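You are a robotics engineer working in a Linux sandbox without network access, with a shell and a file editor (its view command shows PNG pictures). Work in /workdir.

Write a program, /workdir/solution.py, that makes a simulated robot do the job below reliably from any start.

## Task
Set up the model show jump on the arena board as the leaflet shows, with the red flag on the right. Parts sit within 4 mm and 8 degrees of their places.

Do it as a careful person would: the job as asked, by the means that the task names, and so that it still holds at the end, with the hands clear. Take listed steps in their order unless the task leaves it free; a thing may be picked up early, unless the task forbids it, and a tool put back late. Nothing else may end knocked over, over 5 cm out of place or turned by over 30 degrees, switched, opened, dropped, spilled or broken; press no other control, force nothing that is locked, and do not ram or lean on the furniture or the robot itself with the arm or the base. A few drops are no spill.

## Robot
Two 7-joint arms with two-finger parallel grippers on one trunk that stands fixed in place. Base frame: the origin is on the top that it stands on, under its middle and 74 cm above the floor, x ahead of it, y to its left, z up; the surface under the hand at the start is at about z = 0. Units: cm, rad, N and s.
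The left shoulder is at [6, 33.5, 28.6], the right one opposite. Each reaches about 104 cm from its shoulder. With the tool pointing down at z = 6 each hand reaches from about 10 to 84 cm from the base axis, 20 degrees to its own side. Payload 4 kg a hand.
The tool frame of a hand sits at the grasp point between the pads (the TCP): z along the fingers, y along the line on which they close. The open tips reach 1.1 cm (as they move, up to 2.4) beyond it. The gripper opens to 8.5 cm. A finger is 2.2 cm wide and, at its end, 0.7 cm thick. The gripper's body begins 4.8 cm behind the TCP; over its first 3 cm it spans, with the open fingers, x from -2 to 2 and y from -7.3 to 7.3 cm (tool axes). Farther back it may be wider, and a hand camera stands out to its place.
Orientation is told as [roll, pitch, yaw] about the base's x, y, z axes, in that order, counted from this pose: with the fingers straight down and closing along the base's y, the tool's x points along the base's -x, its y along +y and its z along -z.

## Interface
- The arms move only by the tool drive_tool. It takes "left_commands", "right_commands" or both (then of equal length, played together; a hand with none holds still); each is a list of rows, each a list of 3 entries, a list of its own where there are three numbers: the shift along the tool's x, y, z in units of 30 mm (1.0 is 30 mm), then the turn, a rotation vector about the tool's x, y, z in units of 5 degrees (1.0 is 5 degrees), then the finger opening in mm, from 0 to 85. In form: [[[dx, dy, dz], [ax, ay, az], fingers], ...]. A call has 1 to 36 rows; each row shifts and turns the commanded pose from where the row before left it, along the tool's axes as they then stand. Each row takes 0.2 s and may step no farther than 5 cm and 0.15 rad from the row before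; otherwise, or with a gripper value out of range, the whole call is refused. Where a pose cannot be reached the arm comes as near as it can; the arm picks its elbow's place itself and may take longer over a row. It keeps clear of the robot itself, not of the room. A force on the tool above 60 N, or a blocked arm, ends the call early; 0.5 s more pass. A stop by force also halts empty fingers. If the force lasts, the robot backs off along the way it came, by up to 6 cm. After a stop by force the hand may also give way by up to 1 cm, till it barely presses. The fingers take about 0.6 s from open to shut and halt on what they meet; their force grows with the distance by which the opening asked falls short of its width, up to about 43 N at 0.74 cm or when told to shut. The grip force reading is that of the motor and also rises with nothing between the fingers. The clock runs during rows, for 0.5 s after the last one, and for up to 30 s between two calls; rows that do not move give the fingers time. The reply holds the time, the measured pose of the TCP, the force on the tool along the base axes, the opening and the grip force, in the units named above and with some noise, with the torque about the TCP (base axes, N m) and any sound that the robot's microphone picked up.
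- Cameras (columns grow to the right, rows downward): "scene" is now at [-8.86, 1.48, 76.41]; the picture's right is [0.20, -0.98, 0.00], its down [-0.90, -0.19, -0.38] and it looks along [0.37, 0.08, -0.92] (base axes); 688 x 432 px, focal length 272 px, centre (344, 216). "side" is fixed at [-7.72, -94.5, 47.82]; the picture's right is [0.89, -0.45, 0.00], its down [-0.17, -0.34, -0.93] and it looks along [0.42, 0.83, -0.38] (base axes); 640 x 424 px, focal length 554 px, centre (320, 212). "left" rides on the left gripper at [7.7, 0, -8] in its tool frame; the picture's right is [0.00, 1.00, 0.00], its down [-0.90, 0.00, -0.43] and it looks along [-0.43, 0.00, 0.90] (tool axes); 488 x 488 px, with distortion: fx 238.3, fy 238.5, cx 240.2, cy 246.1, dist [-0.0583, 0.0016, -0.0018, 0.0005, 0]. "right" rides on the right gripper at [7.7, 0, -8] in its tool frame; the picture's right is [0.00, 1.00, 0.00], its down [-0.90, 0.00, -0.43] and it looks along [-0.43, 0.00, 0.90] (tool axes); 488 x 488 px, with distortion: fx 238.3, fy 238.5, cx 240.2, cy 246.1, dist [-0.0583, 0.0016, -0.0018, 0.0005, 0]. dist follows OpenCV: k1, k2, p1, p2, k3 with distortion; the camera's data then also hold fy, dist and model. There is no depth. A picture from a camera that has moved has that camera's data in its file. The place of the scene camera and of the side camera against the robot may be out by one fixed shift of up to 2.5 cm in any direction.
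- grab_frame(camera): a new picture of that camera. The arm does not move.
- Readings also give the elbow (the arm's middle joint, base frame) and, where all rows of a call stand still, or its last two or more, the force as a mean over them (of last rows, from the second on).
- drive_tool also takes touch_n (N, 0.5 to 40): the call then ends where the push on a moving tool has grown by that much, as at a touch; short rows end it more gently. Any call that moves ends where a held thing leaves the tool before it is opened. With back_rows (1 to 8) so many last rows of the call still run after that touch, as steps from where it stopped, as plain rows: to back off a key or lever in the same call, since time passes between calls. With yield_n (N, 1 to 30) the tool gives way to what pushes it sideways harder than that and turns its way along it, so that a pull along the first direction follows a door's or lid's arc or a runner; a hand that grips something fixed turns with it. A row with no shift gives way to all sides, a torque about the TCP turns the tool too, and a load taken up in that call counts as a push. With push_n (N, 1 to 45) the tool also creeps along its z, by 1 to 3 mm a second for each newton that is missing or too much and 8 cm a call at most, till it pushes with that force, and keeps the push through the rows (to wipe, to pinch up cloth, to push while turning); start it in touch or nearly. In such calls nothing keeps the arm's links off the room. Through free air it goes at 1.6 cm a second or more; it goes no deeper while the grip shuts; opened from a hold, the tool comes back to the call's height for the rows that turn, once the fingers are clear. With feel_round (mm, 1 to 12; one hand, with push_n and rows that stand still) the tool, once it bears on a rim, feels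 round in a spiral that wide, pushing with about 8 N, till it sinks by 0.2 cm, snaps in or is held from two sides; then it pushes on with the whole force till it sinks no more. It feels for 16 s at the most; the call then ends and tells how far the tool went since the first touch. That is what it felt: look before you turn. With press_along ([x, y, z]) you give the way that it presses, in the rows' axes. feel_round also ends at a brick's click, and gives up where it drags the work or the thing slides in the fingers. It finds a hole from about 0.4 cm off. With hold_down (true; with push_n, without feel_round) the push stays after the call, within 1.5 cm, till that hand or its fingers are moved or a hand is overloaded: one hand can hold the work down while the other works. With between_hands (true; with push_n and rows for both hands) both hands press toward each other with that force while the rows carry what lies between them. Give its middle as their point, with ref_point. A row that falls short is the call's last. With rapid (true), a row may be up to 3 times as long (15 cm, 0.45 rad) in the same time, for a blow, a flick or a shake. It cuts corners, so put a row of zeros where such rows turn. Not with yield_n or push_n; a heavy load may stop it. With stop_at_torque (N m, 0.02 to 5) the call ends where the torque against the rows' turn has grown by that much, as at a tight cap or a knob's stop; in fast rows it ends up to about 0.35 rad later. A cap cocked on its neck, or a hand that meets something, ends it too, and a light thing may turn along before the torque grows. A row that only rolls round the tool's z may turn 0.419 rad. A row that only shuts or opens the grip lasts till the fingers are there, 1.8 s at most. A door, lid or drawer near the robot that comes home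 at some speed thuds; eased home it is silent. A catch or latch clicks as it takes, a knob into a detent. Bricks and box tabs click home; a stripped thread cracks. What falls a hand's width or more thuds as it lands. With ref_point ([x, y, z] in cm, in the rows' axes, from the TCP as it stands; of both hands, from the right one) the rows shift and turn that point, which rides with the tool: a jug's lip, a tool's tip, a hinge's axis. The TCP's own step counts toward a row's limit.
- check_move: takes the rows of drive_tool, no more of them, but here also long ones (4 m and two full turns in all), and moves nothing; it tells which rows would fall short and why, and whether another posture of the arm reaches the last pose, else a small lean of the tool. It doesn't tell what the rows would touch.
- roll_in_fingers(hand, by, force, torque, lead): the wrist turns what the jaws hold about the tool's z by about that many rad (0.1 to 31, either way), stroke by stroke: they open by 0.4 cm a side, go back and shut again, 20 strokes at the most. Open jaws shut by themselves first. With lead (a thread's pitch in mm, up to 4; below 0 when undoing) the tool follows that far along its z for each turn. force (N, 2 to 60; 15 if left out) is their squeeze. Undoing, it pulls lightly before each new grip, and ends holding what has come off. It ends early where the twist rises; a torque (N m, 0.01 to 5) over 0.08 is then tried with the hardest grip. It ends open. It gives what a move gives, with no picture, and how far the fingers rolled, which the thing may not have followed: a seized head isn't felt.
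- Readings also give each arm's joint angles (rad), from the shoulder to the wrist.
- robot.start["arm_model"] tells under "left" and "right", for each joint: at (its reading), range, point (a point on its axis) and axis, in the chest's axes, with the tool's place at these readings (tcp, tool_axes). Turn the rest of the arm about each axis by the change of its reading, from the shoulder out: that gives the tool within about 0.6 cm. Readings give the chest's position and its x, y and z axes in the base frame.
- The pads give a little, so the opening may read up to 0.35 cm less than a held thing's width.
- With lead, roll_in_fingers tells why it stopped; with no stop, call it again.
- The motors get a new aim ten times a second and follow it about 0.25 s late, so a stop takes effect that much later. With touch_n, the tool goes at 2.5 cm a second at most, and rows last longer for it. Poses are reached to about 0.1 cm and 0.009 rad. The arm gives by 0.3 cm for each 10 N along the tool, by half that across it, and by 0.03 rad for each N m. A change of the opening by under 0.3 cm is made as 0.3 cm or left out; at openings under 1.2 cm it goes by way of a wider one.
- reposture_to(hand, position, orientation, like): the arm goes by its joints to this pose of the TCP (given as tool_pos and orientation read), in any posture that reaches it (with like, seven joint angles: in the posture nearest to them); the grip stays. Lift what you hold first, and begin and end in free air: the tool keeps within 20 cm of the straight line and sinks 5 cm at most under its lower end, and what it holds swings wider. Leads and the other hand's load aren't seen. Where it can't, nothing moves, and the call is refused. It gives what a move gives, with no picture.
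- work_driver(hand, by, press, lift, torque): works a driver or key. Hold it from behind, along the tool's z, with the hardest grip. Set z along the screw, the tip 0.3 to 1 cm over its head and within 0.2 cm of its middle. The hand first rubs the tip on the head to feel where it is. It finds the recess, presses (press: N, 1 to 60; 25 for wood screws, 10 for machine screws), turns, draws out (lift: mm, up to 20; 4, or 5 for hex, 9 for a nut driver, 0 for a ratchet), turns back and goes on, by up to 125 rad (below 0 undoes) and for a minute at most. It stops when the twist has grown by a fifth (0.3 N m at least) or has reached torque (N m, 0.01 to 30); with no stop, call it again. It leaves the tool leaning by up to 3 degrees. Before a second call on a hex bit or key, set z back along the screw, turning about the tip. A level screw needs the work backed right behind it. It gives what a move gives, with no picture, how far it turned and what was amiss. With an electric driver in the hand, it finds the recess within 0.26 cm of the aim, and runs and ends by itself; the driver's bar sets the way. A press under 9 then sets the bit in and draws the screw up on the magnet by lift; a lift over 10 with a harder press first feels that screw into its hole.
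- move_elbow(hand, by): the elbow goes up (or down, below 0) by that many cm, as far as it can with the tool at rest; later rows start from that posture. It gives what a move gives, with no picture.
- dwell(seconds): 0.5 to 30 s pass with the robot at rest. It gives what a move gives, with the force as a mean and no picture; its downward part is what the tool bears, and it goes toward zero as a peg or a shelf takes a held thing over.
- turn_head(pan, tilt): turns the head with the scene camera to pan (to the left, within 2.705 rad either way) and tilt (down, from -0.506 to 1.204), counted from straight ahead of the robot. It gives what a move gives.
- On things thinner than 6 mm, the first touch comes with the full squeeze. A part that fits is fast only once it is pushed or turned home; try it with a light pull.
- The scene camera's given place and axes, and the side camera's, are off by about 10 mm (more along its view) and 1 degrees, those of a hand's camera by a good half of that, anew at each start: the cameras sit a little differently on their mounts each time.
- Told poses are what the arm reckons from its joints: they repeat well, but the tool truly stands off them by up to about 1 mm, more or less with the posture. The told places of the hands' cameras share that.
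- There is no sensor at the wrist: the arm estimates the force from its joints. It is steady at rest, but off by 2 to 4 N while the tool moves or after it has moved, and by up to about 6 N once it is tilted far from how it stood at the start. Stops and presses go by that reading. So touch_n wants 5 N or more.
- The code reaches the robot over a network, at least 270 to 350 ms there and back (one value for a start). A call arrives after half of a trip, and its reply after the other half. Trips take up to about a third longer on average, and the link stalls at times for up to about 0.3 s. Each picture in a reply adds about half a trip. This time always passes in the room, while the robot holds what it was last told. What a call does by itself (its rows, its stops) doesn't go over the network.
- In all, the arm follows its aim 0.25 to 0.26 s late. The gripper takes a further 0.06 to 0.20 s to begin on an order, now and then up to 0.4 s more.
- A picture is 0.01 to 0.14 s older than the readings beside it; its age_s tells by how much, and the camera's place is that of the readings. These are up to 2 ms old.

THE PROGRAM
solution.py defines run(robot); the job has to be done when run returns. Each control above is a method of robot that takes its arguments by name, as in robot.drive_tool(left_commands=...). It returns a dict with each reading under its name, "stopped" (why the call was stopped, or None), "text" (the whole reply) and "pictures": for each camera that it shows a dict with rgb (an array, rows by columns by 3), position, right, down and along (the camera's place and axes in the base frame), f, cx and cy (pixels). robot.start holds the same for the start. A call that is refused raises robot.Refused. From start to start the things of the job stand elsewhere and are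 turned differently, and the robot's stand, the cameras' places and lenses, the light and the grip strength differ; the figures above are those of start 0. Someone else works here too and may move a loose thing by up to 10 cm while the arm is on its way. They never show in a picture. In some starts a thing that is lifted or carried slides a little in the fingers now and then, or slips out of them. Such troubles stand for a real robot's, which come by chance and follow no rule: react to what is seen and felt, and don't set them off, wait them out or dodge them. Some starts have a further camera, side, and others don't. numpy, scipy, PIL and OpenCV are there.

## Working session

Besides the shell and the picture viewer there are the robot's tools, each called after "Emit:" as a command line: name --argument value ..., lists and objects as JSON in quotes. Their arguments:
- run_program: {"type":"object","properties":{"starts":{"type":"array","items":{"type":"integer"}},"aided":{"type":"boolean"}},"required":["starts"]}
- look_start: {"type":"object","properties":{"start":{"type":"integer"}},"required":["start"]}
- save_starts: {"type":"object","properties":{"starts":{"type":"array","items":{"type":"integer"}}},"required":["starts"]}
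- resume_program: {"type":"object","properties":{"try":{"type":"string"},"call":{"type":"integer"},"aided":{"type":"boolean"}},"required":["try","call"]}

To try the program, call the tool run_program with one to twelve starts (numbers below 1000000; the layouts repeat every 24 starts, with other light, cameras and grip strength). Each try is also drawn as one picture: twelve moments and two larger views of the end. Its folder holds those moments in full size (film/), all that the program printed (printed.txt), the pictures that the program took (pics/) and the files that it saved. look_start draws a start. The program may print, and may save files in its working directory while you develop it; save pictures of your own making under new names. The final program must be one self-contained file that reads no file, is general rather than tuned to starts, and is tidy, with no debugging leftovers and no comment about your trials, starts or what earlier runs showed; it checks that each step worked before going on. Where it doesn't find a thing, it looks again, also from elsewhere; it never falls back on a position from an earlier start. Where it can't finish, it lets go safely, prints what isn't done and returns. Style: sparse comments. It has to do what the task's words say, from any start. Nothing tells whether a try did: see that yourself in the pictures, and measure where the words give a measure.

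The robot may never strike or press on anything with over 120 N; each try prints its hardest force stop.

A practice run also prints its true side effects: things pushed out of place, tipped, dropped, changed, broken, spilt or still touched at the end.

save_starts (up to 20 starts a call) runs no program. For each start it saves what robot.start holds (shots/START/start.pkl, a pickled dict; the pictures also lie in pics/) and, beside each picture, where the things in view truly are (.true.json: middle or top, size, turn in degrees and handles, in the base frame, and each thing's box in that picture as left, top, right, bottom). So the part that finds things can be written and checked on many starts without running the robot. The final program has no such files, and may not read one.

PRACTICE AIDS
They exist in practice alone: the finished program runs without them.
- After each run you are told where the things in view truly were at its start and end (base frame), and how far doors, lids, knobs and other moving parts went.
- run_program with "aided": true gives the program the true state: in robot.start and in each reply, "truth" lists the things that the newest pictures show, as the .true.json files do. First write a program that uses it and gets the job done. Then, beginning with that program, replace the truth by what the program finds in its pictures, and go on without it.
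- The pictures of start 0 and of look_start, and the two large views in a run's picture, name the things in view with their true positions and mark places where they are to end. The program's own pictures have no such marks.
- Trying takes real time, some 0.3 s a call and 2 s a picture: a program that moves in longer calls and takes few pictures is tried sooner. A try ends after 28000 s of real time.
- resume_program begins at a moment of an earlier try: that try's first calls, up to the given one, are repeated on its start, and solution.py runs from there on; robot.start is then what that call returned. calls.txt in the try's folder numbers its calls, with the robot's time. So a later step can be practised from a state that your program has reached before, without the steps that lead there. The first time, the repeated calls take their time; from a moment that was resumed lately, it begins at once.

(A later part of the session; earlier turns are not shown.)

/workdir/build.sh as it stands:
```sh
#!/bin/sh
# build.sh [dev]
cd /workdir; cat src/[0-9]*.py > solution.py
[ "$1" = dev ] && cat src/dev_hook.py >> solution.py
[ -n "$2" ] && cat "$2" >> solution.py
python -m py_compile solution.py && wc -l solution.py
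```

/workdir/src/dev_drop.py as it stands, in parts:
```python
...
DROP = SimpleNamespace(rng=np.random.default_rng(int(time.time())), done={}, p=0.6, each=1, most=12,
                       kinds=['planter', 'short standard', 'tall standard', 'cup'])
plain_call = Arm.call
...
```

```bash
cd /workdir && export OMP_NUM_THREADS=1 && cp -r src src_017 && cat fk.sh && ./build.sh && (timeout 550 sh fk.sh 2>&1 | tail -20); python -m pyflakes solution.py 2>&1 | head
```

```text
export OMP_NUM_THREADS=1 OPENBLAS_NUM_THREADS=1; (timeout 570 python fake.py 0 1 2 3 4 5 6 7 8 9 10 11 > v/f1.txt 2>&1 &  timeout 570 python fake.py 12 13 14 15 16 17 18 19 20 21 22 23 > v/f2.txt 2>&1; wait); cat v/f1.txt v/f2.txt
2361 solution.py
4 done sim 460 cpu 8 room 0.10 rest [  1. -59.] wall:l12 plan:r0 plan:r0 stan:l0 stan:l0 stan:l0 stan:l0 cup:l0* cup:l0 cup:l0 cup:l24(c3.7)* pole:l0 pole:l0* flag:l0 flag:l0
5 done sim 471 cpu 10 room 0.12 rest [  1. -59.] wall:l0 plan:l0 plan:l12 stan:l0 stan:l0 stan:l0 stan:l0 cup:l0 cup:l0 cup:l12 cup:l0 pole:l24 pole:l12 flag:r0* flag>STAGE:r37(c5.1) flag:l0
6 done sim 498 cpu 8 room 0.10 rest [  1. -59.] wall:l0 plan:l0 plan:r24* stan:l0 stan:l0 stan:l0 stan:l0 cup:l0 cup:l0* cup:r0 cup:r12 pole:l12 pole:l12 flag:r0* flag:r12
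7 done sim 483 cpu 10 room 0.11 rest [  1. -59.] wall:l0 plan:r0 plan:r24 stan:l0 stan:l0 stan:l0 stan:l0 cup:l0 cup:r0 cup:r0 cup:r12 pole:l24(c3.1) pole:l12 flag:l0 flag:l0
8 done sim 465 cpu 7 room 0.10 rest [  1. -59.] wall:r0 plan:r0 plan:r0 stan:l0* stan:l0 stan:l0 stan:l0 cup:l0 cup:r0 cup:r0 cup:r0 pole:l12 pole:l12 flag:r0* flag:l0*
9 done sim 449 cpu 7 room 0.10 rest [  1. -59.] wall:r0 plan:r0 plan:l0 stan:l0 stan:l0 stan:l0 stan:l0 cup:r0 cup:r0 cup:l12 cup:r37(c3.1) pole:r0 pole:r0 flag:r12 flag:r0
10 done sim 451 cpu 7 room 0.10 rest [  1. -59.] wall:l0 plan:r0* plan:r0 stan:l0 stan:l0 stan:l0 stan:l0 cup:l0* cup:l0 cup:l0 cup:l12 pole:l0 pole:l0 flag:l0 flag:l0*
11 done sim 469 cpu 8 room 0.11 rest [  1. -59.] wall:l0 plan:l0 plan:l0 stan:l0 stan:l0 stan:l0 stan:l0* cup:l0 cup:l0 cup:l0 cup:r0* pole:r24(c3.1) pole:l12* flag:l0 flag:r0
12 done sim 483 cpu 12 room 0.13 rest [  1. -59.] wall:l24 plan:l0* plan:l24 stan:l0* stan:l0 stan:l0 stan:l0 cup:l0* cup:r0* cup:r0 cup:r0 pole:l12 pole:l0 flag:r0 flag:r0
13 done sim 441 cpu 10 room 0.11 rest [  1. -59.] wall:r24 plan:r12 plan:r12 stan:r0 stan:r0 stan:r0 stan:r0 cup:r0 cup:r0 cup:r24 cup:r37(c3.7)* pole:r0 pole:r0 flag:r0 flag:r0
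14 done sim 494 cpu 15 room 0.10 rest [  1. -59.] wall:l12 plan:l0 plan>STAGE:r24(c4.3) plan:l0 stan:l0 stan:l0 stan:l0 stan:l12 cup:l0* cup:l0 cup:l12 cup:l12(c4.0)* pole:l12 pole:l12 flag:l0* flag:l0
15 done sim 467 cpu 14 room 0.11 rest [ 30. -24.] flag>STAGE:r37(c3.3) wall:l0 plan:l12 plan:r0* stan:l0 stan:l0 stan:l0 stan:l0 cup:l0 cup:l0 cup:r0* cup:r12 pole:l0 pole:l0 flag:l0 flag:l37(c4.1)
16 done sim 508 cpu 15 room 0.11 rest [  1. -59.] wall:r12 plan:r0 plan:l0 stan:l0 stan:l0 stan:l0 stan:l0 cup:l0 cup:l0 cup:r0 cup:r0 pole:r12 pole:l12 flag:r0* flag>STAGE:r45(c6.8) flag:l0*
17 done sim 416 cpu 8 room 0.11 rest [  1. -59.] wall:l0 plan:l0 plan:l12(c3.0) stan:l0 stan:l0 stan:l0 stan:l0 cup:l0* cup:l0 cup:l0 cup:l0 pole:l12 pole:l0* flag:l0 flag:l0
18 done sim 511 cpu 26 room 0.09 rest [  1. -59.] wall:l0 plan:r0 plan:r0 stan:l0 stan:l37(c4.9)* stan:l0 stan:l24 cup:l0 cup:l0 cup:r0* cup>STAGE:r12(c4.7)[17s] cup:r24 pole:l12* pole:l0 flag:l0 flag:l24*
19 done sim 479 cpu 8 room 0.10 rest [  1. -59.] wall:r0 plan:r0 plan:r12 stan:l0 stan:l12 stan:l0* stan:l24* cup:l0* cup:l0 cup:l12 cup:l37 pole:l0* pole:l0* flag:r12* flag:r0
20 done sim 458 cpu 18 room 0.10 rest [  1. -59.] wall:r0 plan:r0 plan:r0 stan:l0 stan:l12 stan:l0 stan:l12 cup:l0 cup:l0 cup:l12 cup>STAGE:l0(c4.1)[10s] cup:l24 pole:l0 pole:l12 flag:l12 flag:l0
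21 done sim 536 cpu 8 room 0.11 rest [  1. -59.] wall:l0 plan:l0 plan:r0 stan:l0 stan:l0* stan:l0* stan:l0 cup:l0* cup:r0* cup:r0 cup:l12 pole:r12 pole:r12 flag:r0 flag:r0
22 done sim 470 cpu 11 room 0.11 rest [  1. -59.] wall:l12 plan:r0 plan:r0 stan:l0 stan:l12 stan:l0 stan:l0 cup:l0 cup:l0 cup:l12 cup:r0 pole:l12 pole:l12 flag:r0 flag:l12
23 done sim 456 cpu 11 room 0.13 rest [ 30. -24.] wall:l0* plan:l0 plan:r24(c3.2)* stan:l0 stan:l0 stan:l0 stan:l12* cup:l0 cup:l0 cup:l0 cup:l24 pole:l0 pole:l0 flag:l0 flag:l12*
python3.13: No module named pyflakes
```

```bash
cd /workdir && sed -i "s/kinds=\['planter', 'short standard', 'tall standard', 'cup'\]/kinds=['planter', 'cup', 'red flag', 'white flag']/" src/dev_drop.py && ./build.sh dev src/dev_drop.py
```

```text
2462 solution.py
```

Emit:
run_program --starts '[59,65,68]' --aided true

```text
start 59: the program ran to its end; ended at 2102 s after 647 calls; force stops 0; side effects: none; picture: runs/024_start59/film.png
truly, at the start (base frame, cm): arena board middle [32.1, 11.3, 0.9], turned 9.0 degrees; short standard middle [44.7, 46.8, 6.6], turned -101.0 degrees; jump cup middle [25.2, -6.7, 0.8], turned 164.0 degrees; short standard middle [42.6, 35.8, 6.6], turned -101.0 degrees; jump cup middle [43.1, -27.4, 0.8], turned -50.0 degrees; red striped pole middle [22.2, 42.0, 1.8], turned -78.0 degrees; tall standard middle [45.8, 52.3, 8.6], turned -101.0 degrees; jump cup middle [31.5, -10.6, 0.8], turned 25.0 degrees; tall standard middle [43.7, 41.3, 8.6], turned -101.0 degrees; jump cup middle [39.4, -5.0, 0.8], turned 30.0 degrees; blue striped pole middle [27.1, 43.0, 1.8], turned -78.0 degrees; brick wall middle [20.7, -25.9, 2.5], turned -100.0 degrees; flower planter middle [27.9,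 -20.6, 1.6], turned -122.0 degrees; white flag middle [48.6, -14.7, 3.0], turned 123.0 degrees; flower planter middle [39.0, -16.4, 1.6], turned 176.0 degrees; red flag middle [41.5, -11.2, 3.0], turned 35.0 degrees
truly, at the end (base frame, cm): arena board middle [32.2, 11.3, 0.9], turned 9.0 degrees; short standard middle [18.8, 9.3, 6.7], turned -81.0 degrees; jump cup middle [19.0, 15.6, 11.9], turned 9.0 degrees; short standard middle [45.6, 13.4, 6.7], turned -81.0 degrees; jump cup middle [19.9, 9.4, 8.9], turned 9.0 degrees; red striped pole middle [32.2, 11.3, 9.1], turned -171.0 degrees; tall standard middle [17.9, 15.4, 8.7], turned 99.0 degrees; jump cup middle [44.5, 13.2, 8.9], turned -171.0 degrees; tall standard middle [44.6, 19.5, 8.7], turned -81.0 degrees; jump cup middle [43.5, 19.3, 11.9], turned -171.0 degrees; blue striped pole middle [31.3, 17.4, 12.1], turned -171.0 degrees; brick wall middle [32.2, 11.3, 3.8], turned 9.0 degrees; flower planter middle [28.1, 5.1, 2.9], turned 8.0 degrees; white flag middle [28.9, 8.4, 4.8], turned -171.0 degrees; flower planter middle [38.0, 6.6, 2.9], turned -171.0 degrees; red flag middle [45.6, 19.7, 18.4], turned 9.0 degrees
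Trying again: the planter slipped out of the fingers.
Trying again: the cup slipped out of the fingers.
Trying again: the cup slipped out of the fingers.
Trying again: the fingers missed the cup.
Trying again: the red flag slipped out of the fingers.
Trying again: no way to take the red flag.
Trying again: no way to take the red flag.
Trying again: no way to take the red flag.
Trying again: no way to take the red flag.
Trying again: no way to take the red flag.
Trying again: no way to take the red flag.
Trying again: the white flag slipped out of the fingers.
Trying again: no way to take the white flag.
Trying again: no way to take the white flag.
Trying again: no way to take the white flag.
Trying again: no way to take the white flag.
Trying again: no way to take the white flag.
Trying again: no way to take the white flag.
Trying again: no way to take the white flag.
Stopping: no way to take the white flag.
Not done: the white flag.
sim 2102 s, real 3788 s, 207 pictures

start 65: the program ran to its end; ended at 1086 s after 381 calls; force stops 0; side effects: none; picture: runs/024_start65/film.png
truly, at the start (base frame, cm): arena board middle [29.2, 18.1, 0.9], turned -92.0 degrees; short standard middle [38.4, 51.2, 6.6], turned -87.0 degrees; jump cup middle [46.2, 21.4, 0.8], turned -127.0 degrees; short standard middle [39.0, 40.0, 6.6], turned -87.0 degrees; jump cup middle [12.3, 4.9, 0.8], turned -14.0 degrees; red striped pole middle [19.4, 52.1, 1.8], turned -80.0 degrees; tall standard middle [38.1, 56.8, 8.6], turned -87.0 degrees; jump cup middle [46.8, 7.5, 0.8], turned 137.0 degrees; tall standard middle [38.7, 45.6, 8.6], turned -87.0 degrees; jump cup middle [32.0, -5.8, 0.8], turned -75.0 degrees; blue striped pole middle [24.3, 53.0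, 1.8], turned -80.0 degrees; brick wall middle [23.0, -16.7, 2.5], turned -84.0 degrees; flower planter middle [32.1, -17.5, 1.6], turned -7.0 degrees; white flag middle [47.1, -8.9, 3.0], turned 75.0 degrees; flower planter middle [13.5, -12.3, 1.6], turned 112.0 degrees; red flag middle [39.8, -17.3, 3.0], turned 139.0 degrees
truly, at the end (base frame, cm): arena board middle [29.2, 18.1, 0.9], turned -92.0 degrees; short standard middle [29.7, 31.6, 6.7], turned 88.0 degrees; jump cup middle [35.9, 30.3, 11.9], turned -92.0 degrees; short standard middle [28.6, 4.7, 6.7], turned -92.0 degrees; jump cup middle [28.6, 5.7, 8.9], turned 88.0 degrees; red striped pole middle [19.4, 52.1, 1.8], turned -80.0 degrees; tall standard middle [34.8, 4.4, 8.7], turned -92.0 degrees; jump cup middle [-2.0, 14.0, 2.2], turned 177.0 degrees; tall standard middle [35.9, 31.4, 8.7], turned -92.0 degrees; jump cup middle [29.7, 30.6, 8.9], turned -92.0 degrees; blue striped pole middle [24.3, 53.0, 1.8], turned -80.0 degrees; brick wall middle [29.2, 18.1, 3.8], turned 88.0 degrees; flower planter middle [23.8, 23.3, 2.9], turned -92.0 degrees; white flag middle [47.1, -8.9, 3.0], turned 75.0 degrees; flower planter middle [23.5, 13.4, 2.9], turned -92.0 degrees; red flag middle [39.8, -17.3, 3.0], turned 139.0 degrees
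Trying again: the planter slipped out of the fingers.
Trying again: the fingers missed the short standard.
Trying again: the cup slipped out of the fingers.
Trying again: the cup slipped out of the fingers.
Trying again: the cup wasn't seen well enough to take.
Trying again: the cup wasn't seen well enough to take.
Trying again: the cup wasn't seen well enough to take.
Trying again: the cup wasn't seen well enough to take.
Trying again: the cup wasn't seen well enough to take.
Trying again: the cup wasn't seen well enough to take.
Trying again: the cup wasn't seen well enough to take.
Trying again: the cup wasn't seen well enough to take.
Stopping: the cup wasn't seen well enough to take.
Not done: the cup on the right tall standard, the red pole, the blue pole, the red flag, the white flag.
sim 1086 s, real 1494 s, 114 pictures

start 68: the program ran to its end; ended at 1446 s after 531 calls; force stops 0; side effects: none; picture: runs/024_start68/film.png
truly, at the start (base frame, cm): arena board middle [27.0, 22.6, 0.9], turned 93.0 degrees; short standard middle [42.7, 57.5, 6.6], turned -84.0 degrees; jump cup middle [10.3, -8.9, 0.8], turned 117.0 degrees; short standard middle [44.0, 46.3, 6.6], turned -84.0 degrees; jump cup middle [29.4, -9.8, 0.8], turned 16.0 degrees; red striped pole middle [23.1, 55.8, 1.8], turned -118.0 degrees; tall standard middle [42.1, 63.0, 8.6], turned -84.0 degrees; jump cup middle [26.3, -26.5, 0.8], turned -175.0 degrees; tall standard middle [43.4, 51.9, 8.6], turned -84.0 degrees; jump cup middle [43.9, -20.0, 0.8], turned 59.0 degrees; blue striped pole middle [27.5, 53.5, 1.8], turned -118.0 degrees; brick wall middle [23.9, -9.3, 2.5], turned 92.0 degrees; flower planter middle [31.1, -18.0, 1.6], turned -25.0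 degrees; white flag middle [29.4, 1.6, 3.0], turned 103.0 degrees; flower planter middle [44.2, 3.4, 1.6], turned -159.0 degrees; red flag middle [40.3, -10.7, 3.0], turned 121.0 degrees
truly, at the end (base frame, cm): arena board middle [27.1, 22.6, 0.9], turned 94.0 degrees; short standard middle [26.2, 36.1, 6.7], turned -86.0 degrees; jump cup middle [21.8, 9.8, 11.9], turned 94.0 degrees; short standard middle [28.1, 9.2, 6.7], turned -86.0 degrees; jump cup middle [20.1, 34.6, 11.9], turned -86.0 degrees; red striped pole middle [27.2, 22.6, 9.1], turned -86.0 degrees; tall standard middle [20.0, 35.7, 8.7], turned -86.0 degrees; jump cup middle [26.3, 35.1, 8.9], turned -86.0 degrees; tall standard middle [21.8, 8.7, 8.7], turned -86.0 degrees; jump cup middle [28.0, 10.3, 8.9], turned 94.0 degrees; blue striped pole middle [20.9, 22.3, 12.1], turned 94.0 degrees; brick wall middle [27.2, 22.6, 3.8], turned -86.0 degrees; flower planter middle [32.3, 28.0, 2.9], turned -86.0 degrees; white flag middle [21.9, 7.8, 18.4], turned -86.0 degrees; flower planter middle [32.9, 18.0, 2.9], turned 94.0 degrees; red flag middle [20.0, 36.7, 18.4], turned 94.0 degrees
Trying again: the planter slipped out of the fingers.
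Trying again: the board wasn't where it had been.
Trying again: the cup slipped out of the fingers.
Trying again: the cup slipped out of the fingers.
Trying again: the red flag slipped out of the fingers.
Trying again: the white flag slipped out of the fingers.
The jump is set up.
sim 1446 s, real 1248 s, 179 pictures
```

```bash
cd /workdir && grep -v "drive\|repos" runs/024_start65/log.txt | awk '/DROP cup/{n++} n>=2' | cut -c1-260 | head -90
```

```text
251/628s DROP cup row 6 of 32
252/631s Trying again: the cup slipped out of the fingers.
255/640s PIC 75 left inspect>look_at>look_from
255/640s see_board [29.18 18.13  0.02] y-92.3 t0.1 (0.3s)
255/640s see_slot ('the wall', True) (0.0s)
255/640s see_slot ('the right planter', True) (0.1s)
255/640s see_slot ('the left planter', True) (0.1s)
255/640s see_slot ('the right short standard', True) (0.1s)
255/640s see_slot ('the left short standard', True) (0.0s)
255/640s see_slot ('the right tall standard', True) (0.1s)
255/640s see_slot ('the left tall standard', True) (0.1s)
257/647s PIC 76 left search>look_at>look_from
257/647s observe ('lack', [], [('white flag', '[46.93 -9.89  0.  ] y75.4 t0.1', 0.16, 1.0), ('red flag', '[ 40.61 -18.08   0.  ] y137.9 t0.0', 0.15, 1.0), ('cup', '[41.32  6.01  1.6 ] y-73.8 t0.0', 0.23, 0.33), ('cup', '[32.2  -5.33  1.61] y107.8 t0.4', 0.19, 
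259/652s PIC 77 left find>examine>look_from
261/656s PIC 78 left find>examine>look_from
264/667s PIC 79 left find>examine>look_from
264/667s triangulate ('cup', '[32.14 -5.32  1.56] y107.3 t0.0', 'up -1.00', [0.87, 0.93, 0.91], 'lead 0.50') (3.0s)
264/667s choose ('cup', '[11.34  5.17  0.  ] y-14.0 t0.1', 'left', 'w', 4.29, '[12.36  4.91  2.45] y76.0 t0.1', 'the cup on the right short standard', 'cost 0.3') (0.2s)
266/673s PIC 80 left _run_code><module>>approach
266/673s observe ('lack', [], [('cup', '[11.27  5.27  0.  ] y-13.8 t0.1', 0.11, 1.0), ('cup', '[32.25 -5.38  0.  ] y105.9 t0.0', 0.26, 0.02)]) (1.2s)
266/673s choose ('cup', '[11.27  5.27  0.  ] y-13.8 t0.1', 'left', 'w', 4.29, '[12.3   5.02  2.45] y76.2 t0.1', 'the cup on the right short standard', 'cost -0.4') (0.2s)
270/683s PIC 81 left <module>>take>study
270/683s grip fit 0.71 moved [-0.06 -0.01 -0.03] [ 0.  -0.  -0.1]
270/683s likeness 189 (0.0s)
274/696s PIC 82 left <module>>fit_in>sight_slot
274/696s see_load ('score 0.67', 'moved', [0.02, 0.02, 0.0], [0.0, -0.1, -0.0]) (0.2s)
274/696s see_board [29.13 18.19  0.06] y-92.3 t0.0 (0.2s)
274/696s sight_slot ('[28.6   5.74 10.56] y177.6 t0.2', 'off', [0.05, -0.06, 7.61]) (0.4s)
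276/699s PIC 83 left fit_in>poise>sight_slot
276/699s see_load ('score 0.67', 'moved', [-0.01, 0.0, -0.01], [0.0, -0.1, 0.0]) (0.2s)
276/699s see_board [29.13 18.17 -0.02] y-92.4 t0.1 (0.2s)
276/699s sight_slot ('[28.56  5.72 10.47] y177.5 t0.3', 'off', [0.01, 0.07, 5.69]) (0.4s)
278/706s PIC 84 left <module>>fit_in>sight_slot
278/706s see_load ('score 0.59', 'moved', [0.03, -0.01, -0.02], [0.0, -0.1, -0.0]) (0.2s)
278/706s see_board [29.11 18.15  0.07] y-92.4 t0.1 (0.1s)
278/706s sight_slot ('[28.59  5.7  10.52] y177.5 t0.3', 'off', [0.0, -0.01, -0.01]) (0.3s)
278/706s standing_off above 0.00 beside 0.02 (0.0s)
282/711s PIC 85 left _run_code><module>>fit_in
282/711s see_board [29.12 18.14  0.01] y-92.4 t0.1 (0.3s)
282/711s see_slot ('the cup on the right short standard', True) (0.0s)
282/711s choose ('cup', '[32.25 -5.38  0.  ] y105.9 t0.0', 'left', 'w', 4.29, '[31.96 -4.37  2.45] y-164.1 t0.0', 'the cup on the right tall standard', 'cost 0.2') (0.2s)
284/715s PIC 86 left _run_code><module>>approach
284/715s observe ('lack', [], [('cup', '[41.26  6.    1.6 ] y-73.7 t0.0', 0.34, 0.34), ('cup', '[32.1  -5.29  1.6 ] y107.2 t0.0', 0.11, 0.08)]) (1.3s)
284/715s choose ('cup', '[46.84 22.19  0.  ] y-126.8 t0.0', 'left', 'w', 4.29, '[46.21 21.35  2.45] y-36.8 t0.0', 'the cup on the left tall standard', 'cost 0.4') (0.2s)
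286/723s PIC 87 left _run_code><module>>approach
286/723s observe ('lack', [], [('cup', '[46.82 22.17  0.  ] y-127.6 t0.1', 0.11, 1.0), ('cup', '[41.2   5.91  1.6 ] y-74.4 t0.1', 0.17, 0.46)]) (1.1s)
286/723s choose ('cup', '[46.82 22.17  0.  ] y-127.6 t0.1', 'left', 'w', 4.29, '[46.18 21.34  2.45] y-37.6 t0.1', 'the cup on the left tall standard', 'cost -0.5') (0.1s)
290/732s PIC 88 left <module>>take>study
290/732s grip fit 0.72 moved [-0.06  0.04 -0.02] [ 0. -0. -0.]
290/732s likeness 201 (0.0s)
293/738s PIC 89 left <module>>fit_in>sight_slot
293/738s see_load ('score 0.73', 'moved', [-0.04, -0.03, 0.03], [-0.1, -0.3, 0.1]) (0.2s)
293/738s see_board [29.18 18.11  0.03] y-92.3 t0.0 (0.2s)
293/738s sight_slot ('[35.92 30.31 13.59] y-2.1 t0.3', 'off', [-0.1, 0.09, 8.62]) (0.4s)
295/741s PIC 90 left fit_in>poise>sight_slot
295/741s see_load ('score 0.72', 'moved', [0.02, 0.01, 0.02], [-0.1, -0.1, 0.0]) (0.2s)
295/741s see_board [29.15 18.1   0.05] y-92.3 t0.0 (0.2s)
295/741s sight_slot ('[35.87 30.31 13.64] y-2.1 t0.4', 'off', [-0.01, 0.02, 6.54]) (0.4s)
297/750s PIC 91 left <module>>fit_in>sight_slot
297/750s see_load ('score 0.69', 'moved', [-0.0, -0.02, -0.01], [0.0, 0.2, -0.0]) (0.2s)
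297/750s see_board [29.18 18.13  0.02] y-92.3 t0.1 (0.1s)
297/750s sight_slot ('[35.93 30.32 13.57] y-2.1 t0.2', 'off', [0.05, -0.02, -0.02]) (0.3s)
297/750s standing_off above -0.01 beside 0.05 (0.0s)
301/755s PIC 92 left _run_code><module>>fit_in
301/755s see_board [29.18 18.1   0.04] y-92.4 t0.1 (0.3s)
301/755s see_slot ('the cup on the left tall standard', True) (0.0s)
301/755s choose ('cup', '[32.1  -5.29  1.6 ] y107.2 t0.0', 'right', 'w', 2.18, '[32.43 -6.35  2.82] y-72.8 t37.0', 'STAGE', 'cost 9.9') (31.1s)
304/796s PIC 93 right _run_code><module>>approach
304/796s observe ('lack', [], [('red flag', '[ 40.57 -17.92   0.  ] y138.6 t0.0', 0.07, 1.0), ('cup', '[32.14 -5.27  1.6 ] y107.2 t0.0', 0.22, 0.26)]) (0.9s)
304/796s choose ('cup', '[32.14 -5.27  1.6 ] y107.2 t0.0', 'right', 'w', 2.18, '[32.46 -6.33  2.82] y-72.8 t37.0', 'STAGE', 'cost 8.8') (31.0s)
308/834s PIC 94 right <module>>take>study
308/834s grip fit 0.74 moved [-0.04  0.02 -0.02] [0.  0.1 0.1]
308/834s likeness 120 (0.0s)
311/845s PIC 95 right _run_code><module>>put_down
311/845s see_load ('score 0.84', 'moved', [0.06, 0.07, -0.04], [-0.0, -0.1, 0.1]) (0.1s)
316/855s PIC 96 right _run_code><module>>put_down
316/855s observe ('lack', [], [('cup', '[ 34.6  -26.63   3.2 ] y147.7 t89.3', 0.12, 1.0)]) (1.0s)
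318/861s PIC 97 right find>examine>look_from
321/871s PIC 98 right find>examine>look_from
323/875s PIC 99 right find>examine>look_from
323/875s triangulate ('cup', '[ 34.62 -26.66   3.19] y80.2 t90.0', 'up 0.00', [0.82, 0.85, 0.82], 'lead 0.59') (2.9s)
323/875s choose ('cup', '[ 34.62 -26.66   3.19] y80.2 t90.0', 'left', 'w', 2.18, '[ 32.78 -24.83   4.99] y135.2 t45.0', 'the cup on the left short standard', 'cost 5.4') (1.4s)
327/896s PIC 100 left _run_code><module>>approach
327/896s observe ('lack', [], [('cup', '[ 34.46 -26.55   3.2 ] y-11.8 t90.0', 0.25, 0.82)]) (0.9s)
327/896s choose ('cup', '[ 34.46 -26.55   3.2 ] y-11.8 t90.0', 'left', 'w', 2.18, '[ 32.58 -24.75   5.  ] y136.1 t45.0', 'the cup on the left short standard', 'cost 4.2') (0.3s)
331/906s PIC 101 left <module>>take>study
331/906s grip fit 0.68 moved [ 0.02 -0.02  0.03] [ 0.  0. -0.]
331/906s likeness 170 (0.0s)
335/923s PIC 102 left <module>>fit_in>sight_slot
335/923s see_load ('score 0.71', 'moved', [-0.16, -0.0, -0.04], [0.0, -0.5, -0.1]) (0.2s)
```

```bash
cd /workdir && grep -v "drive\|repos\|PIC" runs/024_start59/log.txt | awk '/DROP red/{n++} n>=1' | cut -c1-220 | head -120
```

```text
497/1567s DROP red flag row 5 of 14
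498/1571s Trying again: the red flag slipped out of the fingers.
502/1579s see_board [32.14 11.3  -0.02] y8.7 t0.0 (0.3s)
502/1579s see_slot ('the wall', True) (0.0s)
502/1579s see_slot ('the right planter', True) (0.1s)
502/1579s see_slot ('the left planter', True) (0.1s)
502/1579s see_slot ('the right short standard', True) (0.0s)
502/1579s see_slot ('the left short standard', True) (0.0s)
502/1579s see_slot ('the right tall standard', True) (0.1s)
502/1579s see_slot ('the left tall standard', True) (0.1s)
502/1579s see_slot ('the cup on the right short standard', True) (0.0s)
502/1579s see_slot ('the cup on the left short standard', True) (0.0s)
502/1579s see_slot ('the cup on the right tall standard', True) (0.0s)
502/1579s see_slot ('the cup on the left tall standard', True) (0.0s)
502/1579s see_slot ('the red pole', True) (0.0s)
502/1579s see_slot ('the blue pole', True) (0.0s)
504/1583s observe ('lack', ['red flag'], []) (0.7s)
506/1589s observe ('lack', [], [('red flag', '[43.67  6.34  2.86] y159.7 t89.7', 0.22, 0.26)]) (0.5s)
512/1601s triangulate ('red flag', '[43.65  6.29  2.81] y160.4 t90.0', 'up -0.00', [0.94, 0.97, 0.9], 'lead 0.83') (2.2s)
512/1601s choose None (4.8s)
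512/1601s drag_clear (False, 'red flag', '[43.65  6.29  2.81] y160.4 t90.0') (0.6s)
512/1601s Trying again: no way to take the red flag.
514/1613s observe ('lack', [], [('red flag', '[43.67  6.29  2.84] y160.6 t90.0', 0.2, 1.0)]) (0.7s)
514/1613s choose None (4.7s)
514/1613s drag_clear (False, 'red flag', '[43.67  6.29  2.84] y160.6 t90.0') (0.6s)
514/1613s Trying again: no way to take the red flag.
516/1625s observe ('lack', [], [('red flag', '[43.67  6.28  2.84] y160.3 t90.0', 0.19, 1.0)]) (0.6s)
516/1625s choose None (4.9s)
516/1625s drag_clear (False, 'red flag', '[43.67  6.28  2.84] y160.3 t90.0') (0.6s)
516/1625s Trying again: no way to take the red flag.
518/1634s observe ('lack', [], [('red flag', '[43.69  6.29  2.84] y160.3 t90.0', 0.19, 1.0)]) (0.7s)
518/1634s choose None (4.9s)
518/1634s drag_clear (False, 'red flag', '[43.69  6.29  2.84] y160.3 t90.0') (0.6s)
518/1634s Trying again: no way to take the red flag.
520/1647s observe ('lack', [], [('red flag', '[43.66  6.28  2.84] y160.2 t90.0', 0.2, 1.0)]) (0.7s)
520/1647s choose None (4.8s)
520/1647s drag_clear (False, 'red flag', '[43.66  6.28  2.84] y160.2 t90.0') (0.5s)
520/1647s Trying again: no way to take the red flag.
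522/1655s observe ('lack', [], [('red flag', '[43.68  6.29  2.84] y160.7 t90.0', 0.24, 1.0)]) (0.4s)
522/1655s choose None (4.9s)
522/1655s drag_clear (False, 'red flag', '[43.68  6.29  2.84] y160.7 t90.0') (0.6s)
522/1655s Trying again: no way to take the red flag.
524/1668s observe ('lack', [], [('red flag', '[43.67  6.3   2.84] y159.7 t90.0', 0.19, 1.0)]) (0.7s)
524/1668s choose None (4.7s)
529/1690s drag_clear (True, 'red flag', '[46.6   6.38  2.84] y159.7 t90.0') (0.7s)
535/1702s triangulate ('red flag', '[43.85  6.45  2.84] y159.3 t90.0', 'up 0.00', [0.92, 0.91, 0.98], 'lead 0.67') (1.8s)
535/1702s choose ('red flag', '[43.85  6.45  2.84] y159.3 t90.0', 'left', 'w', 2.09, '[44.03  6.94  4.6 ] y69.3 t12.0', 'STAGE', 'cost 7.9') (7.6s)
537/1714s observe ('lack', [], [('red flag', '[43.87  6.47  2.84] y159.0 t90.0', 0.1, 0.8)]) (0.3s)
537/1714s choose ('red flag', '[43.87  6.47  2.84] y159.0 t90.0', 'left', 'w', 2.09, '[44.06  6.96  4.6 ] y69.0 t12.0', 'STAGE', 'cost 7.2') (7.3s)
541/1730s grip fit 0.86 moved [-0.02  0.01 -0.07] [-0.   0.   0.1]
541/1730s likeness 194 (0.0s)
544/1738s see_load ('score 0.78', 'moved', [0.01, -0.0, 0.06], [0.0, -0.2, -0.0]) (0.3s)
549/1749s observe ('lack', [], [('red flag', '[ 10.97 -14.95   1.06] y89.5 t89.6', 0.1, 1.0)]) (0.3s)
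556/1772s triangulate ('red flag', '[ 11.03 -14.98   0.99] y90.3 t90.0', 'up -0.00', [0.97, 0.96, 0.9], 'lead 1.00') (2.1s)
556/1772s choose ('red flag', '[ 11.03 -14.98   0.99] y90.3 t90.0', 'left', 'w', 2.09, '[ 13.01 -14.97   2.83] y0.3 t37.0', 'the red flag', 'cost 3.0') (0.0s)
558/1778s observe ('lack', [], [('red flag', '[ 11.08 -15.02   1.04] y90.3 t90.0', 0.16, 1.0)]) (0.3s)
558/1778s choose ('red flag', '[ 11.08 -15.02   1.04] y90.3 t90.0', 'left', 'w', 2.09, '[ 13.06 -15.01   2.83] y0.3 t37.0', 'the red flag', 'cost 2.2') (0.0s)
562/1787s grip fit 0.95 moved [-0.   -0.01  0.  ] [-0.   0.1  0. ]
562/1787s likeness 185 (0.0s)
565/1797s see_load ('score 0.79', 'moved', [-0.12, 0.08, -0.08], [-0.1, 0.1, -0.0]) (0.2s)
565/1797s see_board [32.09 11.49 -0.02] y8.9 t0.1 (0.2s)
565/1797s sight_slot ('[44.29 21.34 17.44] y-81.2 t52.9', 'off', [-0.01, -0.09, 4.37]) (0.4s)
567/1800s see_load ('score 0.80', 'moved', [-0.0, -0.02, -0.01], [0.0, -0.1, -0.1]) (0.2s)
567/1800s see_board [32.1  11.46 -0.01] y8.8 t0.0 (0.2s)
567/1800s sight_slot ('[44.31 21.27 17.45] y-81.3 t52.9', 'off', [-0.07, 0.0, 2.24]) (0.4s)
569/1806s see_load ('score 0.84', 'moved', [0.0, -0.02, -0.01], [-0.0, 0.0, 0.0]) (0.2s)
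569/1806s see_board [32.1  11.48  0.01] y8.7 t0.0 (0.1s)
569/1806s sight_slot ('[44.28 21.28 17.46] y-81.3 t52.9', 'off', [0.0, 0.07, 0.01]) (0.4s)
569/1806s standing_off above 0.02 beside 0.07 (0.0s)
573/1812s see_board [32.13 11.43 -0.05] y8.7 t0.1 (0.2s)
573/1812s see_slot ('the red flag', True) (0.0s)
573/1812s choose ('white flag', '[ 49.09 -15.57   0.  ] y122.6 t0.1', 'right', 'w', 2.09, '[ 49.08 -15.57   2.7 ] y-57.4 t0.1', 'the white flag', 'cost 0.9') (0.0s)
576/1826s observe ('lack', [], [('white flag', '[ 49.11 -15.48   0.  ] y122.4 t0.1', 0.11, 1.0)]) (0.2s)
576/1826s choose ('white flag', '[ 49.11 -15.48   0.  ] y122.4 t0.1', 'right', 'w', 2.09, '[ 49.1  -15.48   2.7 ] y-57.6 t0.1', 'the white flag', 'cost -0.2') (0.0s)
580/1835s grip fit 0.99 moved [-0.04 -0.03 -0.04] [-0.  -0.1  0. ]
580/1835s likeness 170 (0.0s)
581/1838s DROP white flag row 13 of 18
582/1844s Trying again: the white flag slipped out of the fingers.
584/1848s see_board [32.23 11.33  0.04] y8.8 t0.1 (0.3s)
584/1848s see_slot ('the wall', True) (0.0s)
584/1848s see_slot ('the right planter', True) (0.1s)
584/1848s see_slot ('the left planter', True) (0.1s)
584/1848s see_slot ('the right short standard', True) (0.0s)
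584/1848s see_slot ('the left short standard', True) (0.0s)
584/1848s see_slot ('the right tall standard', True) (0.1s)
584/1848s see_slot ('the left tall standard', True) (0.1s)
584/1848s see_slot ('the cup on the right short standard', True) (0.0s)
584/1848s see_slot ('the cup on the left short standard', True) (0.0s)
584/1848s see_slot ('the cup on the right tall standard', True) (0.0s)
584/1848s see_slot ('the cup on the left tall standard', True) (0.0s)
584/1848s see_slot ('the red pole', True) (0.0s)
584/1848s see_slot ('the blue pole', True) (0.0s)
584/1848s see_slot ('the red flag', True) (0.0s)
588/1858s observe ('lack', ['white flag'], []) (1.4s)
590/1862s observe ('lack', ['white flag'], []) (2.0s)
592/1867s observe ('lack', [], [('white flag', '[29.86  8.54  1.81] y-170.9 t0.6', 0.17, 0.12)]) (0.8s)
604/1895s triangulate ('white flag', '[29.88  8.54  1.83] y-170.4 t0.0', 'up 1.00', [0.89, 0.87, 0.81], 'lead 0.77') (1.4s)
604/1895s choose None (2.6s)
604/1895s drag_clear (False, 'white flag', '[29.88  8.54  1.83] y-170.4 t0.0') (2.9s)
604/1895s Trying again: no way to take the white flag.
606/1907s observe ('lack', ['white flag'], [('white flag', '[29.88  8.54  1.83] y-170.4 t0.0', 0.2, 'DOUBT')]) (1.6s)
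608/1914s observe ('lack', ['white flag'], [('white flag', '[29.88  8.54  1.83] y-170.4 t0.0', 0.2, 'DOUBT')]) (1.0s)
610/1918s observe ('lack', [], [('white flag', '[29.9   8.53  1.8 ] y-172.4 t0.0', 0.28, 0.79)]) (0.3s)
610/1918s choose None (2.6s)
610/1918s drag_clear (False, 'white flag', '[29.9   8.53  1.8 ] y-172.4 t0.0') (3.0s)
610/1918s Trying again: no way to take the white flag.
612/1928s observe ('lack', ['white flag'], [('white flag', '[29.9   8.53  1.8 ] y-172.4 t0.0', 0.28, 'DOUBT')]) (1.6s)
615/1940s observe ('lack', ['white flag'], [('white flag', '[29.9   8.53  1.8 ] y-172.4 t0.0', 0.28, 'DOUBT')]) (0.6s)
617/1944s observe ('lack', [], [('white flag', '[29.9   8.65  1.8 ] y-168.9 t0.0', 0.27, 0.82)]) (0.3s)
617/1944s choose None (2.6s)
617/1944s drag_clear (False, 'white flag', '[29.9   8.65  1.8 ] y-168.9 t0.0') (5.2s)
617/1944s Trying again: no way to take the white flag.
620/1964s observe ('lack', ['white flag'], [('white flag', '[29.9   8.65  1.8 ] y-168.9 t0.0', 0.27, 'DOUBT')]) (2.5s)
623/1979s observe ('lack', [], [('white flag', '[29.9  8.6  1.8] y-170.0 t0.0', 0.22, 0.81)]) (0.3s)
623/1979s choose None (2.7s)
623/1979s drag_clear (False, 'white flag', '[29.9  8.6  1.8] y-170.0 t0.0') (5.5s)
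623/1979s Trying again: no way to take the white flag.
626/1999s observe ('lack', ['white flag'], [('white flag', '[29.9  8.6  1.8] y-170.0 t0.0', 0.22, 'DOUBT')]) (0.7s)
628/2008s observe ('lack', ['white flag'], [('white flag', '[29.9  8.6  1.8] y-170.0 t0.0', 0.22, 'DOUBT')]) (2.7s)
630/2014s observe ('lack', [], [('white flag', '[29.86  8.57  1.8 ] y-170.1 t0.0', 0.23, 1.0)]) (0.2s)
```

```bash
cd /workdir && grep -v "drive\|repos" runs/024_start65/log.txt | awk '/DROP cup/{n++} n>=2' | cut -c1-300 | sed -n '91,140p'; grep -v "drive\|repos" runs/024_start65/log.txt | awk '/DROP cup/{n++} n==1' | cut -c1-300 | head -30
```

```text
335/923s see_board [29.19 18.18  0.02] y-92.4 t0.1 (0.3s)
335/923s sight_slot ('[29.79 33.27 10.75] y-92.5 t45.4', 'off', [0.01, 0.0, 7.54]) (0.5s)
337/926s PIC 103 left fit_in>poise>sight_slot
337/926s see_load ('score 0.66', 'moved', [-0.02, 0.01, 0.03], [0.0, 0.1, -0.0]) (0.2s)
337/926s see_board [29.15 18.19  0.02] y-92.4 t0.1 (0.3s)
337/926s sight_slot ('[29.76 33.28 10.79] y-92.5 t45.2', 'off', [0.03, 0.02, 5.57]) (0.5s)
339/933s PIC 104 left <module>>fit_in>sight_slot
339/933s see_load ('score 0.60', 'moved', [-0.02, -0.01, 0.02], [-0.0, -0.2, 0.0]) (0.2s)
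339/933s see_board [29.12 18.15  0.08] y-92.3 t0.1 (0.3s)
339/933s sight_slot ('[29.72 33.25 10.87] y-92.4 t45.4', 'off', [0.03, 0.03, -0.08]) (0.5s)
339/933s standing_off above -0.07 beside 0.04 (0.0s)
343/938s PIC 105 left _run_code><module>>fit_in
343/938s see_board [29.16 18.13 -0.03] y-92.4 t0.1 (0.4s)
343/938s see_slot ('the cup on the left short standard', True) (0.0s)
343/938s choose ('cup', '[41.2   5.91  1.6 ] y-74.4 t0.1', 'left', 'w', 2.18, '[40.9   6.98  2.83] y-74.4 t37.0', 'STAGE', 'cost 13.0') (14.2s)
348/963s PIC 106 left _run_code><module>>approach
348/963s observe ('lack', [], [('cup', '[41.21  6.02  1.6 ] y-74.9 t0.1', 0.11, 0.5)]) (1.0s)
348/963s choose ('cup', '[41.21  6.02  1.6 ] y-74.9 t0.1', 'left', 'w', 2.18, '[40.92  7.1   2.83] y-74.9 t37.0', 'STAGE', 'cost 12.3') (13.4s)
352/986s PIC 107 left <module>>take>study
352/986s grip fit 0.84 moved [ 0.01  0.05 -0.01] [-0.   0.2  0. ]
352/986s likeness 165 (0.0s)
361/1011s PIC 108 left _run_code><module>>put_down
361/1011s see_load ('score 0.67', 'moved', [0.06, -0.0, 0.02], [0.0, -0.1, 0.0]) (0.2s)
366/1021s PIC 109 left _run_code><module>>put_down
366/1021s observe ('lack', [], [('cup', '[-2.96 13.99  3.2 ] y10.7 t88.5', 0.26, 1.0)]) (0.5s)
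368/1026s PIC 110 left find>examine>look_from
370/1033s PIC 111 left find>examine>look_from
372/1037s PIC 112 left find>examine>look_from
372/1037s triangulate ('cup', '[-2.76 13.98  3.14] y26.6 t90.0', 'up 0.00', [0.92, 0.75, 0.77], 'lead 0.63') (2.9s)
372/1037s choose ('cup', '[-2.76 13.98  3.14] y26.6 t90.0', 'right', 'w', 2.18, '[ 0.07 13.99  4.67] y-179.9 t53.0', 'the cup on the right tall standard', 'cost 5.3') (0.9s)
379/1064s PIC 113 right _run_code><module>>approach
379/1064s observe ('lack', [], [('cup', '[-1.18 14.05  3.2 ] y-6.3 t90.0', 0.13, 0.09)]) (0.5s)
379/1064s choose ('cup', '[-1.18 14.05  3.2 ] y-6.3 t90.0', 'right', 'w', 2.18, '[-3.78 14.01  5.  ] y-179.3 t45.0', 'the cup on the right tall standard', 'cost 6.9') (1.2s)
379/1064s choose ('cup', '[-1.18 14.05  3.2 ] y-6.3 t90.0', 'right', 'w', 2.18, '[-3.78 14.01  5.  ] y0.7 t45.0', 'the cup on the right tall standard', 'cost 6.9') (1.0s)
379/1064s choose ('cup', '[-1.18 14.05  3.2 ] y-6.3 t90.0', 'left', 'w', 2.18, '[-4.01 14.01  4.73] y-179.3 t53.0', 'the cup on the right tall standard', 'cost 8.6') (1.1s)
381/1086s choose ('cup', '[-1.18 14.05  3.2 ] y-6.3 t90.0', 'right', 'w', 2.18, '[-3.78 14.01  5.  ] y0.7 t45.0', 'the cup on the right tall standard', 'cost 9.6') (1.1s)
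381/1086s choose ('cup', '[-1.18 14.05  3.2 ] y-6.3 t90.0', 'right', 'w', 2.18, '[-3.78 14.01  5.  ] y-179.3 t45.0', 'the cup on the right tall standard', 'cost 9.3') (0.9s)
381/1086s choose ('cup', '[-1.18 14.05  3.2 ] y-6.3 t90.0', 'left', 'w', 2.18, '[-4.01 14.01  4.73] y-179.3 t53.0', 'the cup on the right tall standard', 'cost 11.1') (1.0s)
381/1086s choose ('cup', '[-1.18 14.05  3.2 ] y-6.3 t90.0', 'right', 'w', 2.18, '[-3.78 14.01  5.  ] y0.7 t45.0', 'the cup on the right tall standard', 'cost 12.1') (1.1s)
381/1086s choose ('cup', '[-1.18 14.05  3.2 ] y-6.3 t90.0', 'right', 'w', 2.18, '[-3.78 14.01  5.  ] y-179.3 t45.0', 'the cup on the right tall standard', 'cost 11.8') (0.9s)
381/1086s choose ('cup', '[-1.18 14.05  3.2 ] y-6.3 t90.0', 'left', 'w', 2.18, '[-4.01 14.01  4.73] y-179.3 t53.0', 'the cup on the right tall standard', 'cost 13.6') (1.1s)
381/1086s Trying again: the cup wasn't seen well enough to take.
381/1086s choose ('cup', '[-1.18 14.05  3.2 ] y-6.3 t90.0', 'right', 'w', 2.18, '[-3.78 14.01  5.  ] y0.7 t45.0', 'the cup on the right tall standard', 'cost 14.6') (1.2s)
381/1086s choose ('cup', '[-1.18 14.05  3.2 ] y-6.3 t90.0', 'right', 'w', 2.18, '[-3.78 14.01  5.  ] y-179.3 t45.0', 'the cup on the right tall standard', 'cost 14.3') (1.0s)
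381/1086s choose ('cup', '[-1.18 14.05  3.2 ] y-6.3 t90.0', 'left', 'w', 2.18, '[-4.01 14.01  4.73] y-179.3 t53.0', 'the cup on the right tall standard', 'cost 16.1') (1.0s)
381/1086s choose ('cup', '[-1.18 14.05  3.2 ] y-6.3 t90.0', 'right', 'w', 2.18, '[-3.78 14.01  5.  ] y0.7 t45.0', 'the cup on the right tall standard', 'cost 17.1') (1.1s)
381/1086s choose ('cup', '[-1.18 14.05  3.2 ] y-6.3 t90.0', 'right', 'w', 2.18, '[-3.78 14.01  5.  ] y-179.3 t45.0', 'the cup on the right tall standard', 'cost 16.8') (1.0s)
381/1086s choose ('cup', '[-1.18 14.05  3.2 ] y-6.3 t90.0', 'left', 'w', 2.18, '[-4.01 14.01  4.73] y-179.3 t53.0', 'the cup on the right tall standard', 'cost 18.6') (1.1s)
381/1086s choose ('cup', '[-1.18 14.05  3.2 ] y-6.3 t90.0', 'right', 'w', 2.18, '[-3.78 14.01  5.  ] y0.7 t45.0', 'the cup on the right tall standard', 'cost 19.6') (1.2s)
381/1086s choose ('cup', '[-1.18 14.05  3.2 ] y-6.3 t90.0', 'right', 'w', 2.18, '[-3.78 14.01  5.  ] y-179.3 t45.0', 'the cup on the right tall standard', 'cost 19.3') (1.0s)
228/565s DROP cup row 6 of 13
229/569s Trying again: the cup slipped out of the fingers.
232/579s PIC 67 left inspect>look_at>look_from
232/579s see_board [29.11 18.11  0.04] y-92.3 t0.0 (0.3s)
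232/579s see_slot ('the wall', True) (0.0s)
232/579s see_slot ('the right planter', True) (0.1s)
232/579s see_slot ('the left planter', True) (0.1s)
232/579s see_slot ('the right short standard', True) (0.1s)
232/579s see_slot ('the left short standard', True) (0.1s)
232/579s see_slot ('the right tall standard', True) (0.1s)
232/579s see_slot ('the left tall standard', True) (0.1s)
234/583s PIC 68 left search>look_at>look_from
234/583s observe ('lack', [], [('cup', '[46.84 22.19  0.  ] y-126.8 t0.0', 0.16, 1.0), ('cup', '[41.27  6.    1.61] y-74.6 t0.5', 0.19, 0.07)]) (2.3s)
236/587s PIC 69 left find>examine>look_from
238/591s PIC 70 left find>examine>look_from
240/595s PIC 71 left find>examine>look_from
240/595s triangulate ('cup', '[41.28  6.01  1.56] y-74.1 t0.0', 'up -1.00', [0.86, 0.84, 0.81], 'lead 0.26') (3.1s)
244/607s PIC 72 left find>examine>look_from
244/607s triangulate ('cup', '[41.28  6.01  1.55] y-74.3 t0.0', 'up -1.00', [0.86, 0.84, 0.81, 0.91], 'lead 0.48') (4.1s)
244/607s choose ('cup', '[31.77 -4.73  0.  ] y-74.7 t0.0', 'left', 'w', 4.29, '[32.05 -5.75  2.45] y-164.7 t0.0', 'the cup on the right tall standard', 'cost 0.2') (0.2s)
246/615s PIC 73 left _run_code><module>>approach
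246/615s observe ('lack', [], [('cup', '[31.69 -4.83  0.  ] y-75.1 t0.1', 0.11, 1.0), ('red flag', '[ 40.56 -18.04   0.  ] y138.5 t0.0', 0.18, 1.0)]) (0.9s)
246/615s choose ('cup', '[31.69 -4.83  0.  ] y-75.1 t0.1', 'left', 'w', 4.29, '[31.96 -5.85  2.45] y-165.1 t0.1', 'the cup on the right tall standard', 'cost -0.5') (0.2s)
250/625s PIC 74 left <module>>take>study
250/625s grip fit 0.69 moved [-0.03  0.04  0.01] [ 0.1  0.2 -0.1]
250/625s likeness 218 (0.0s)
```

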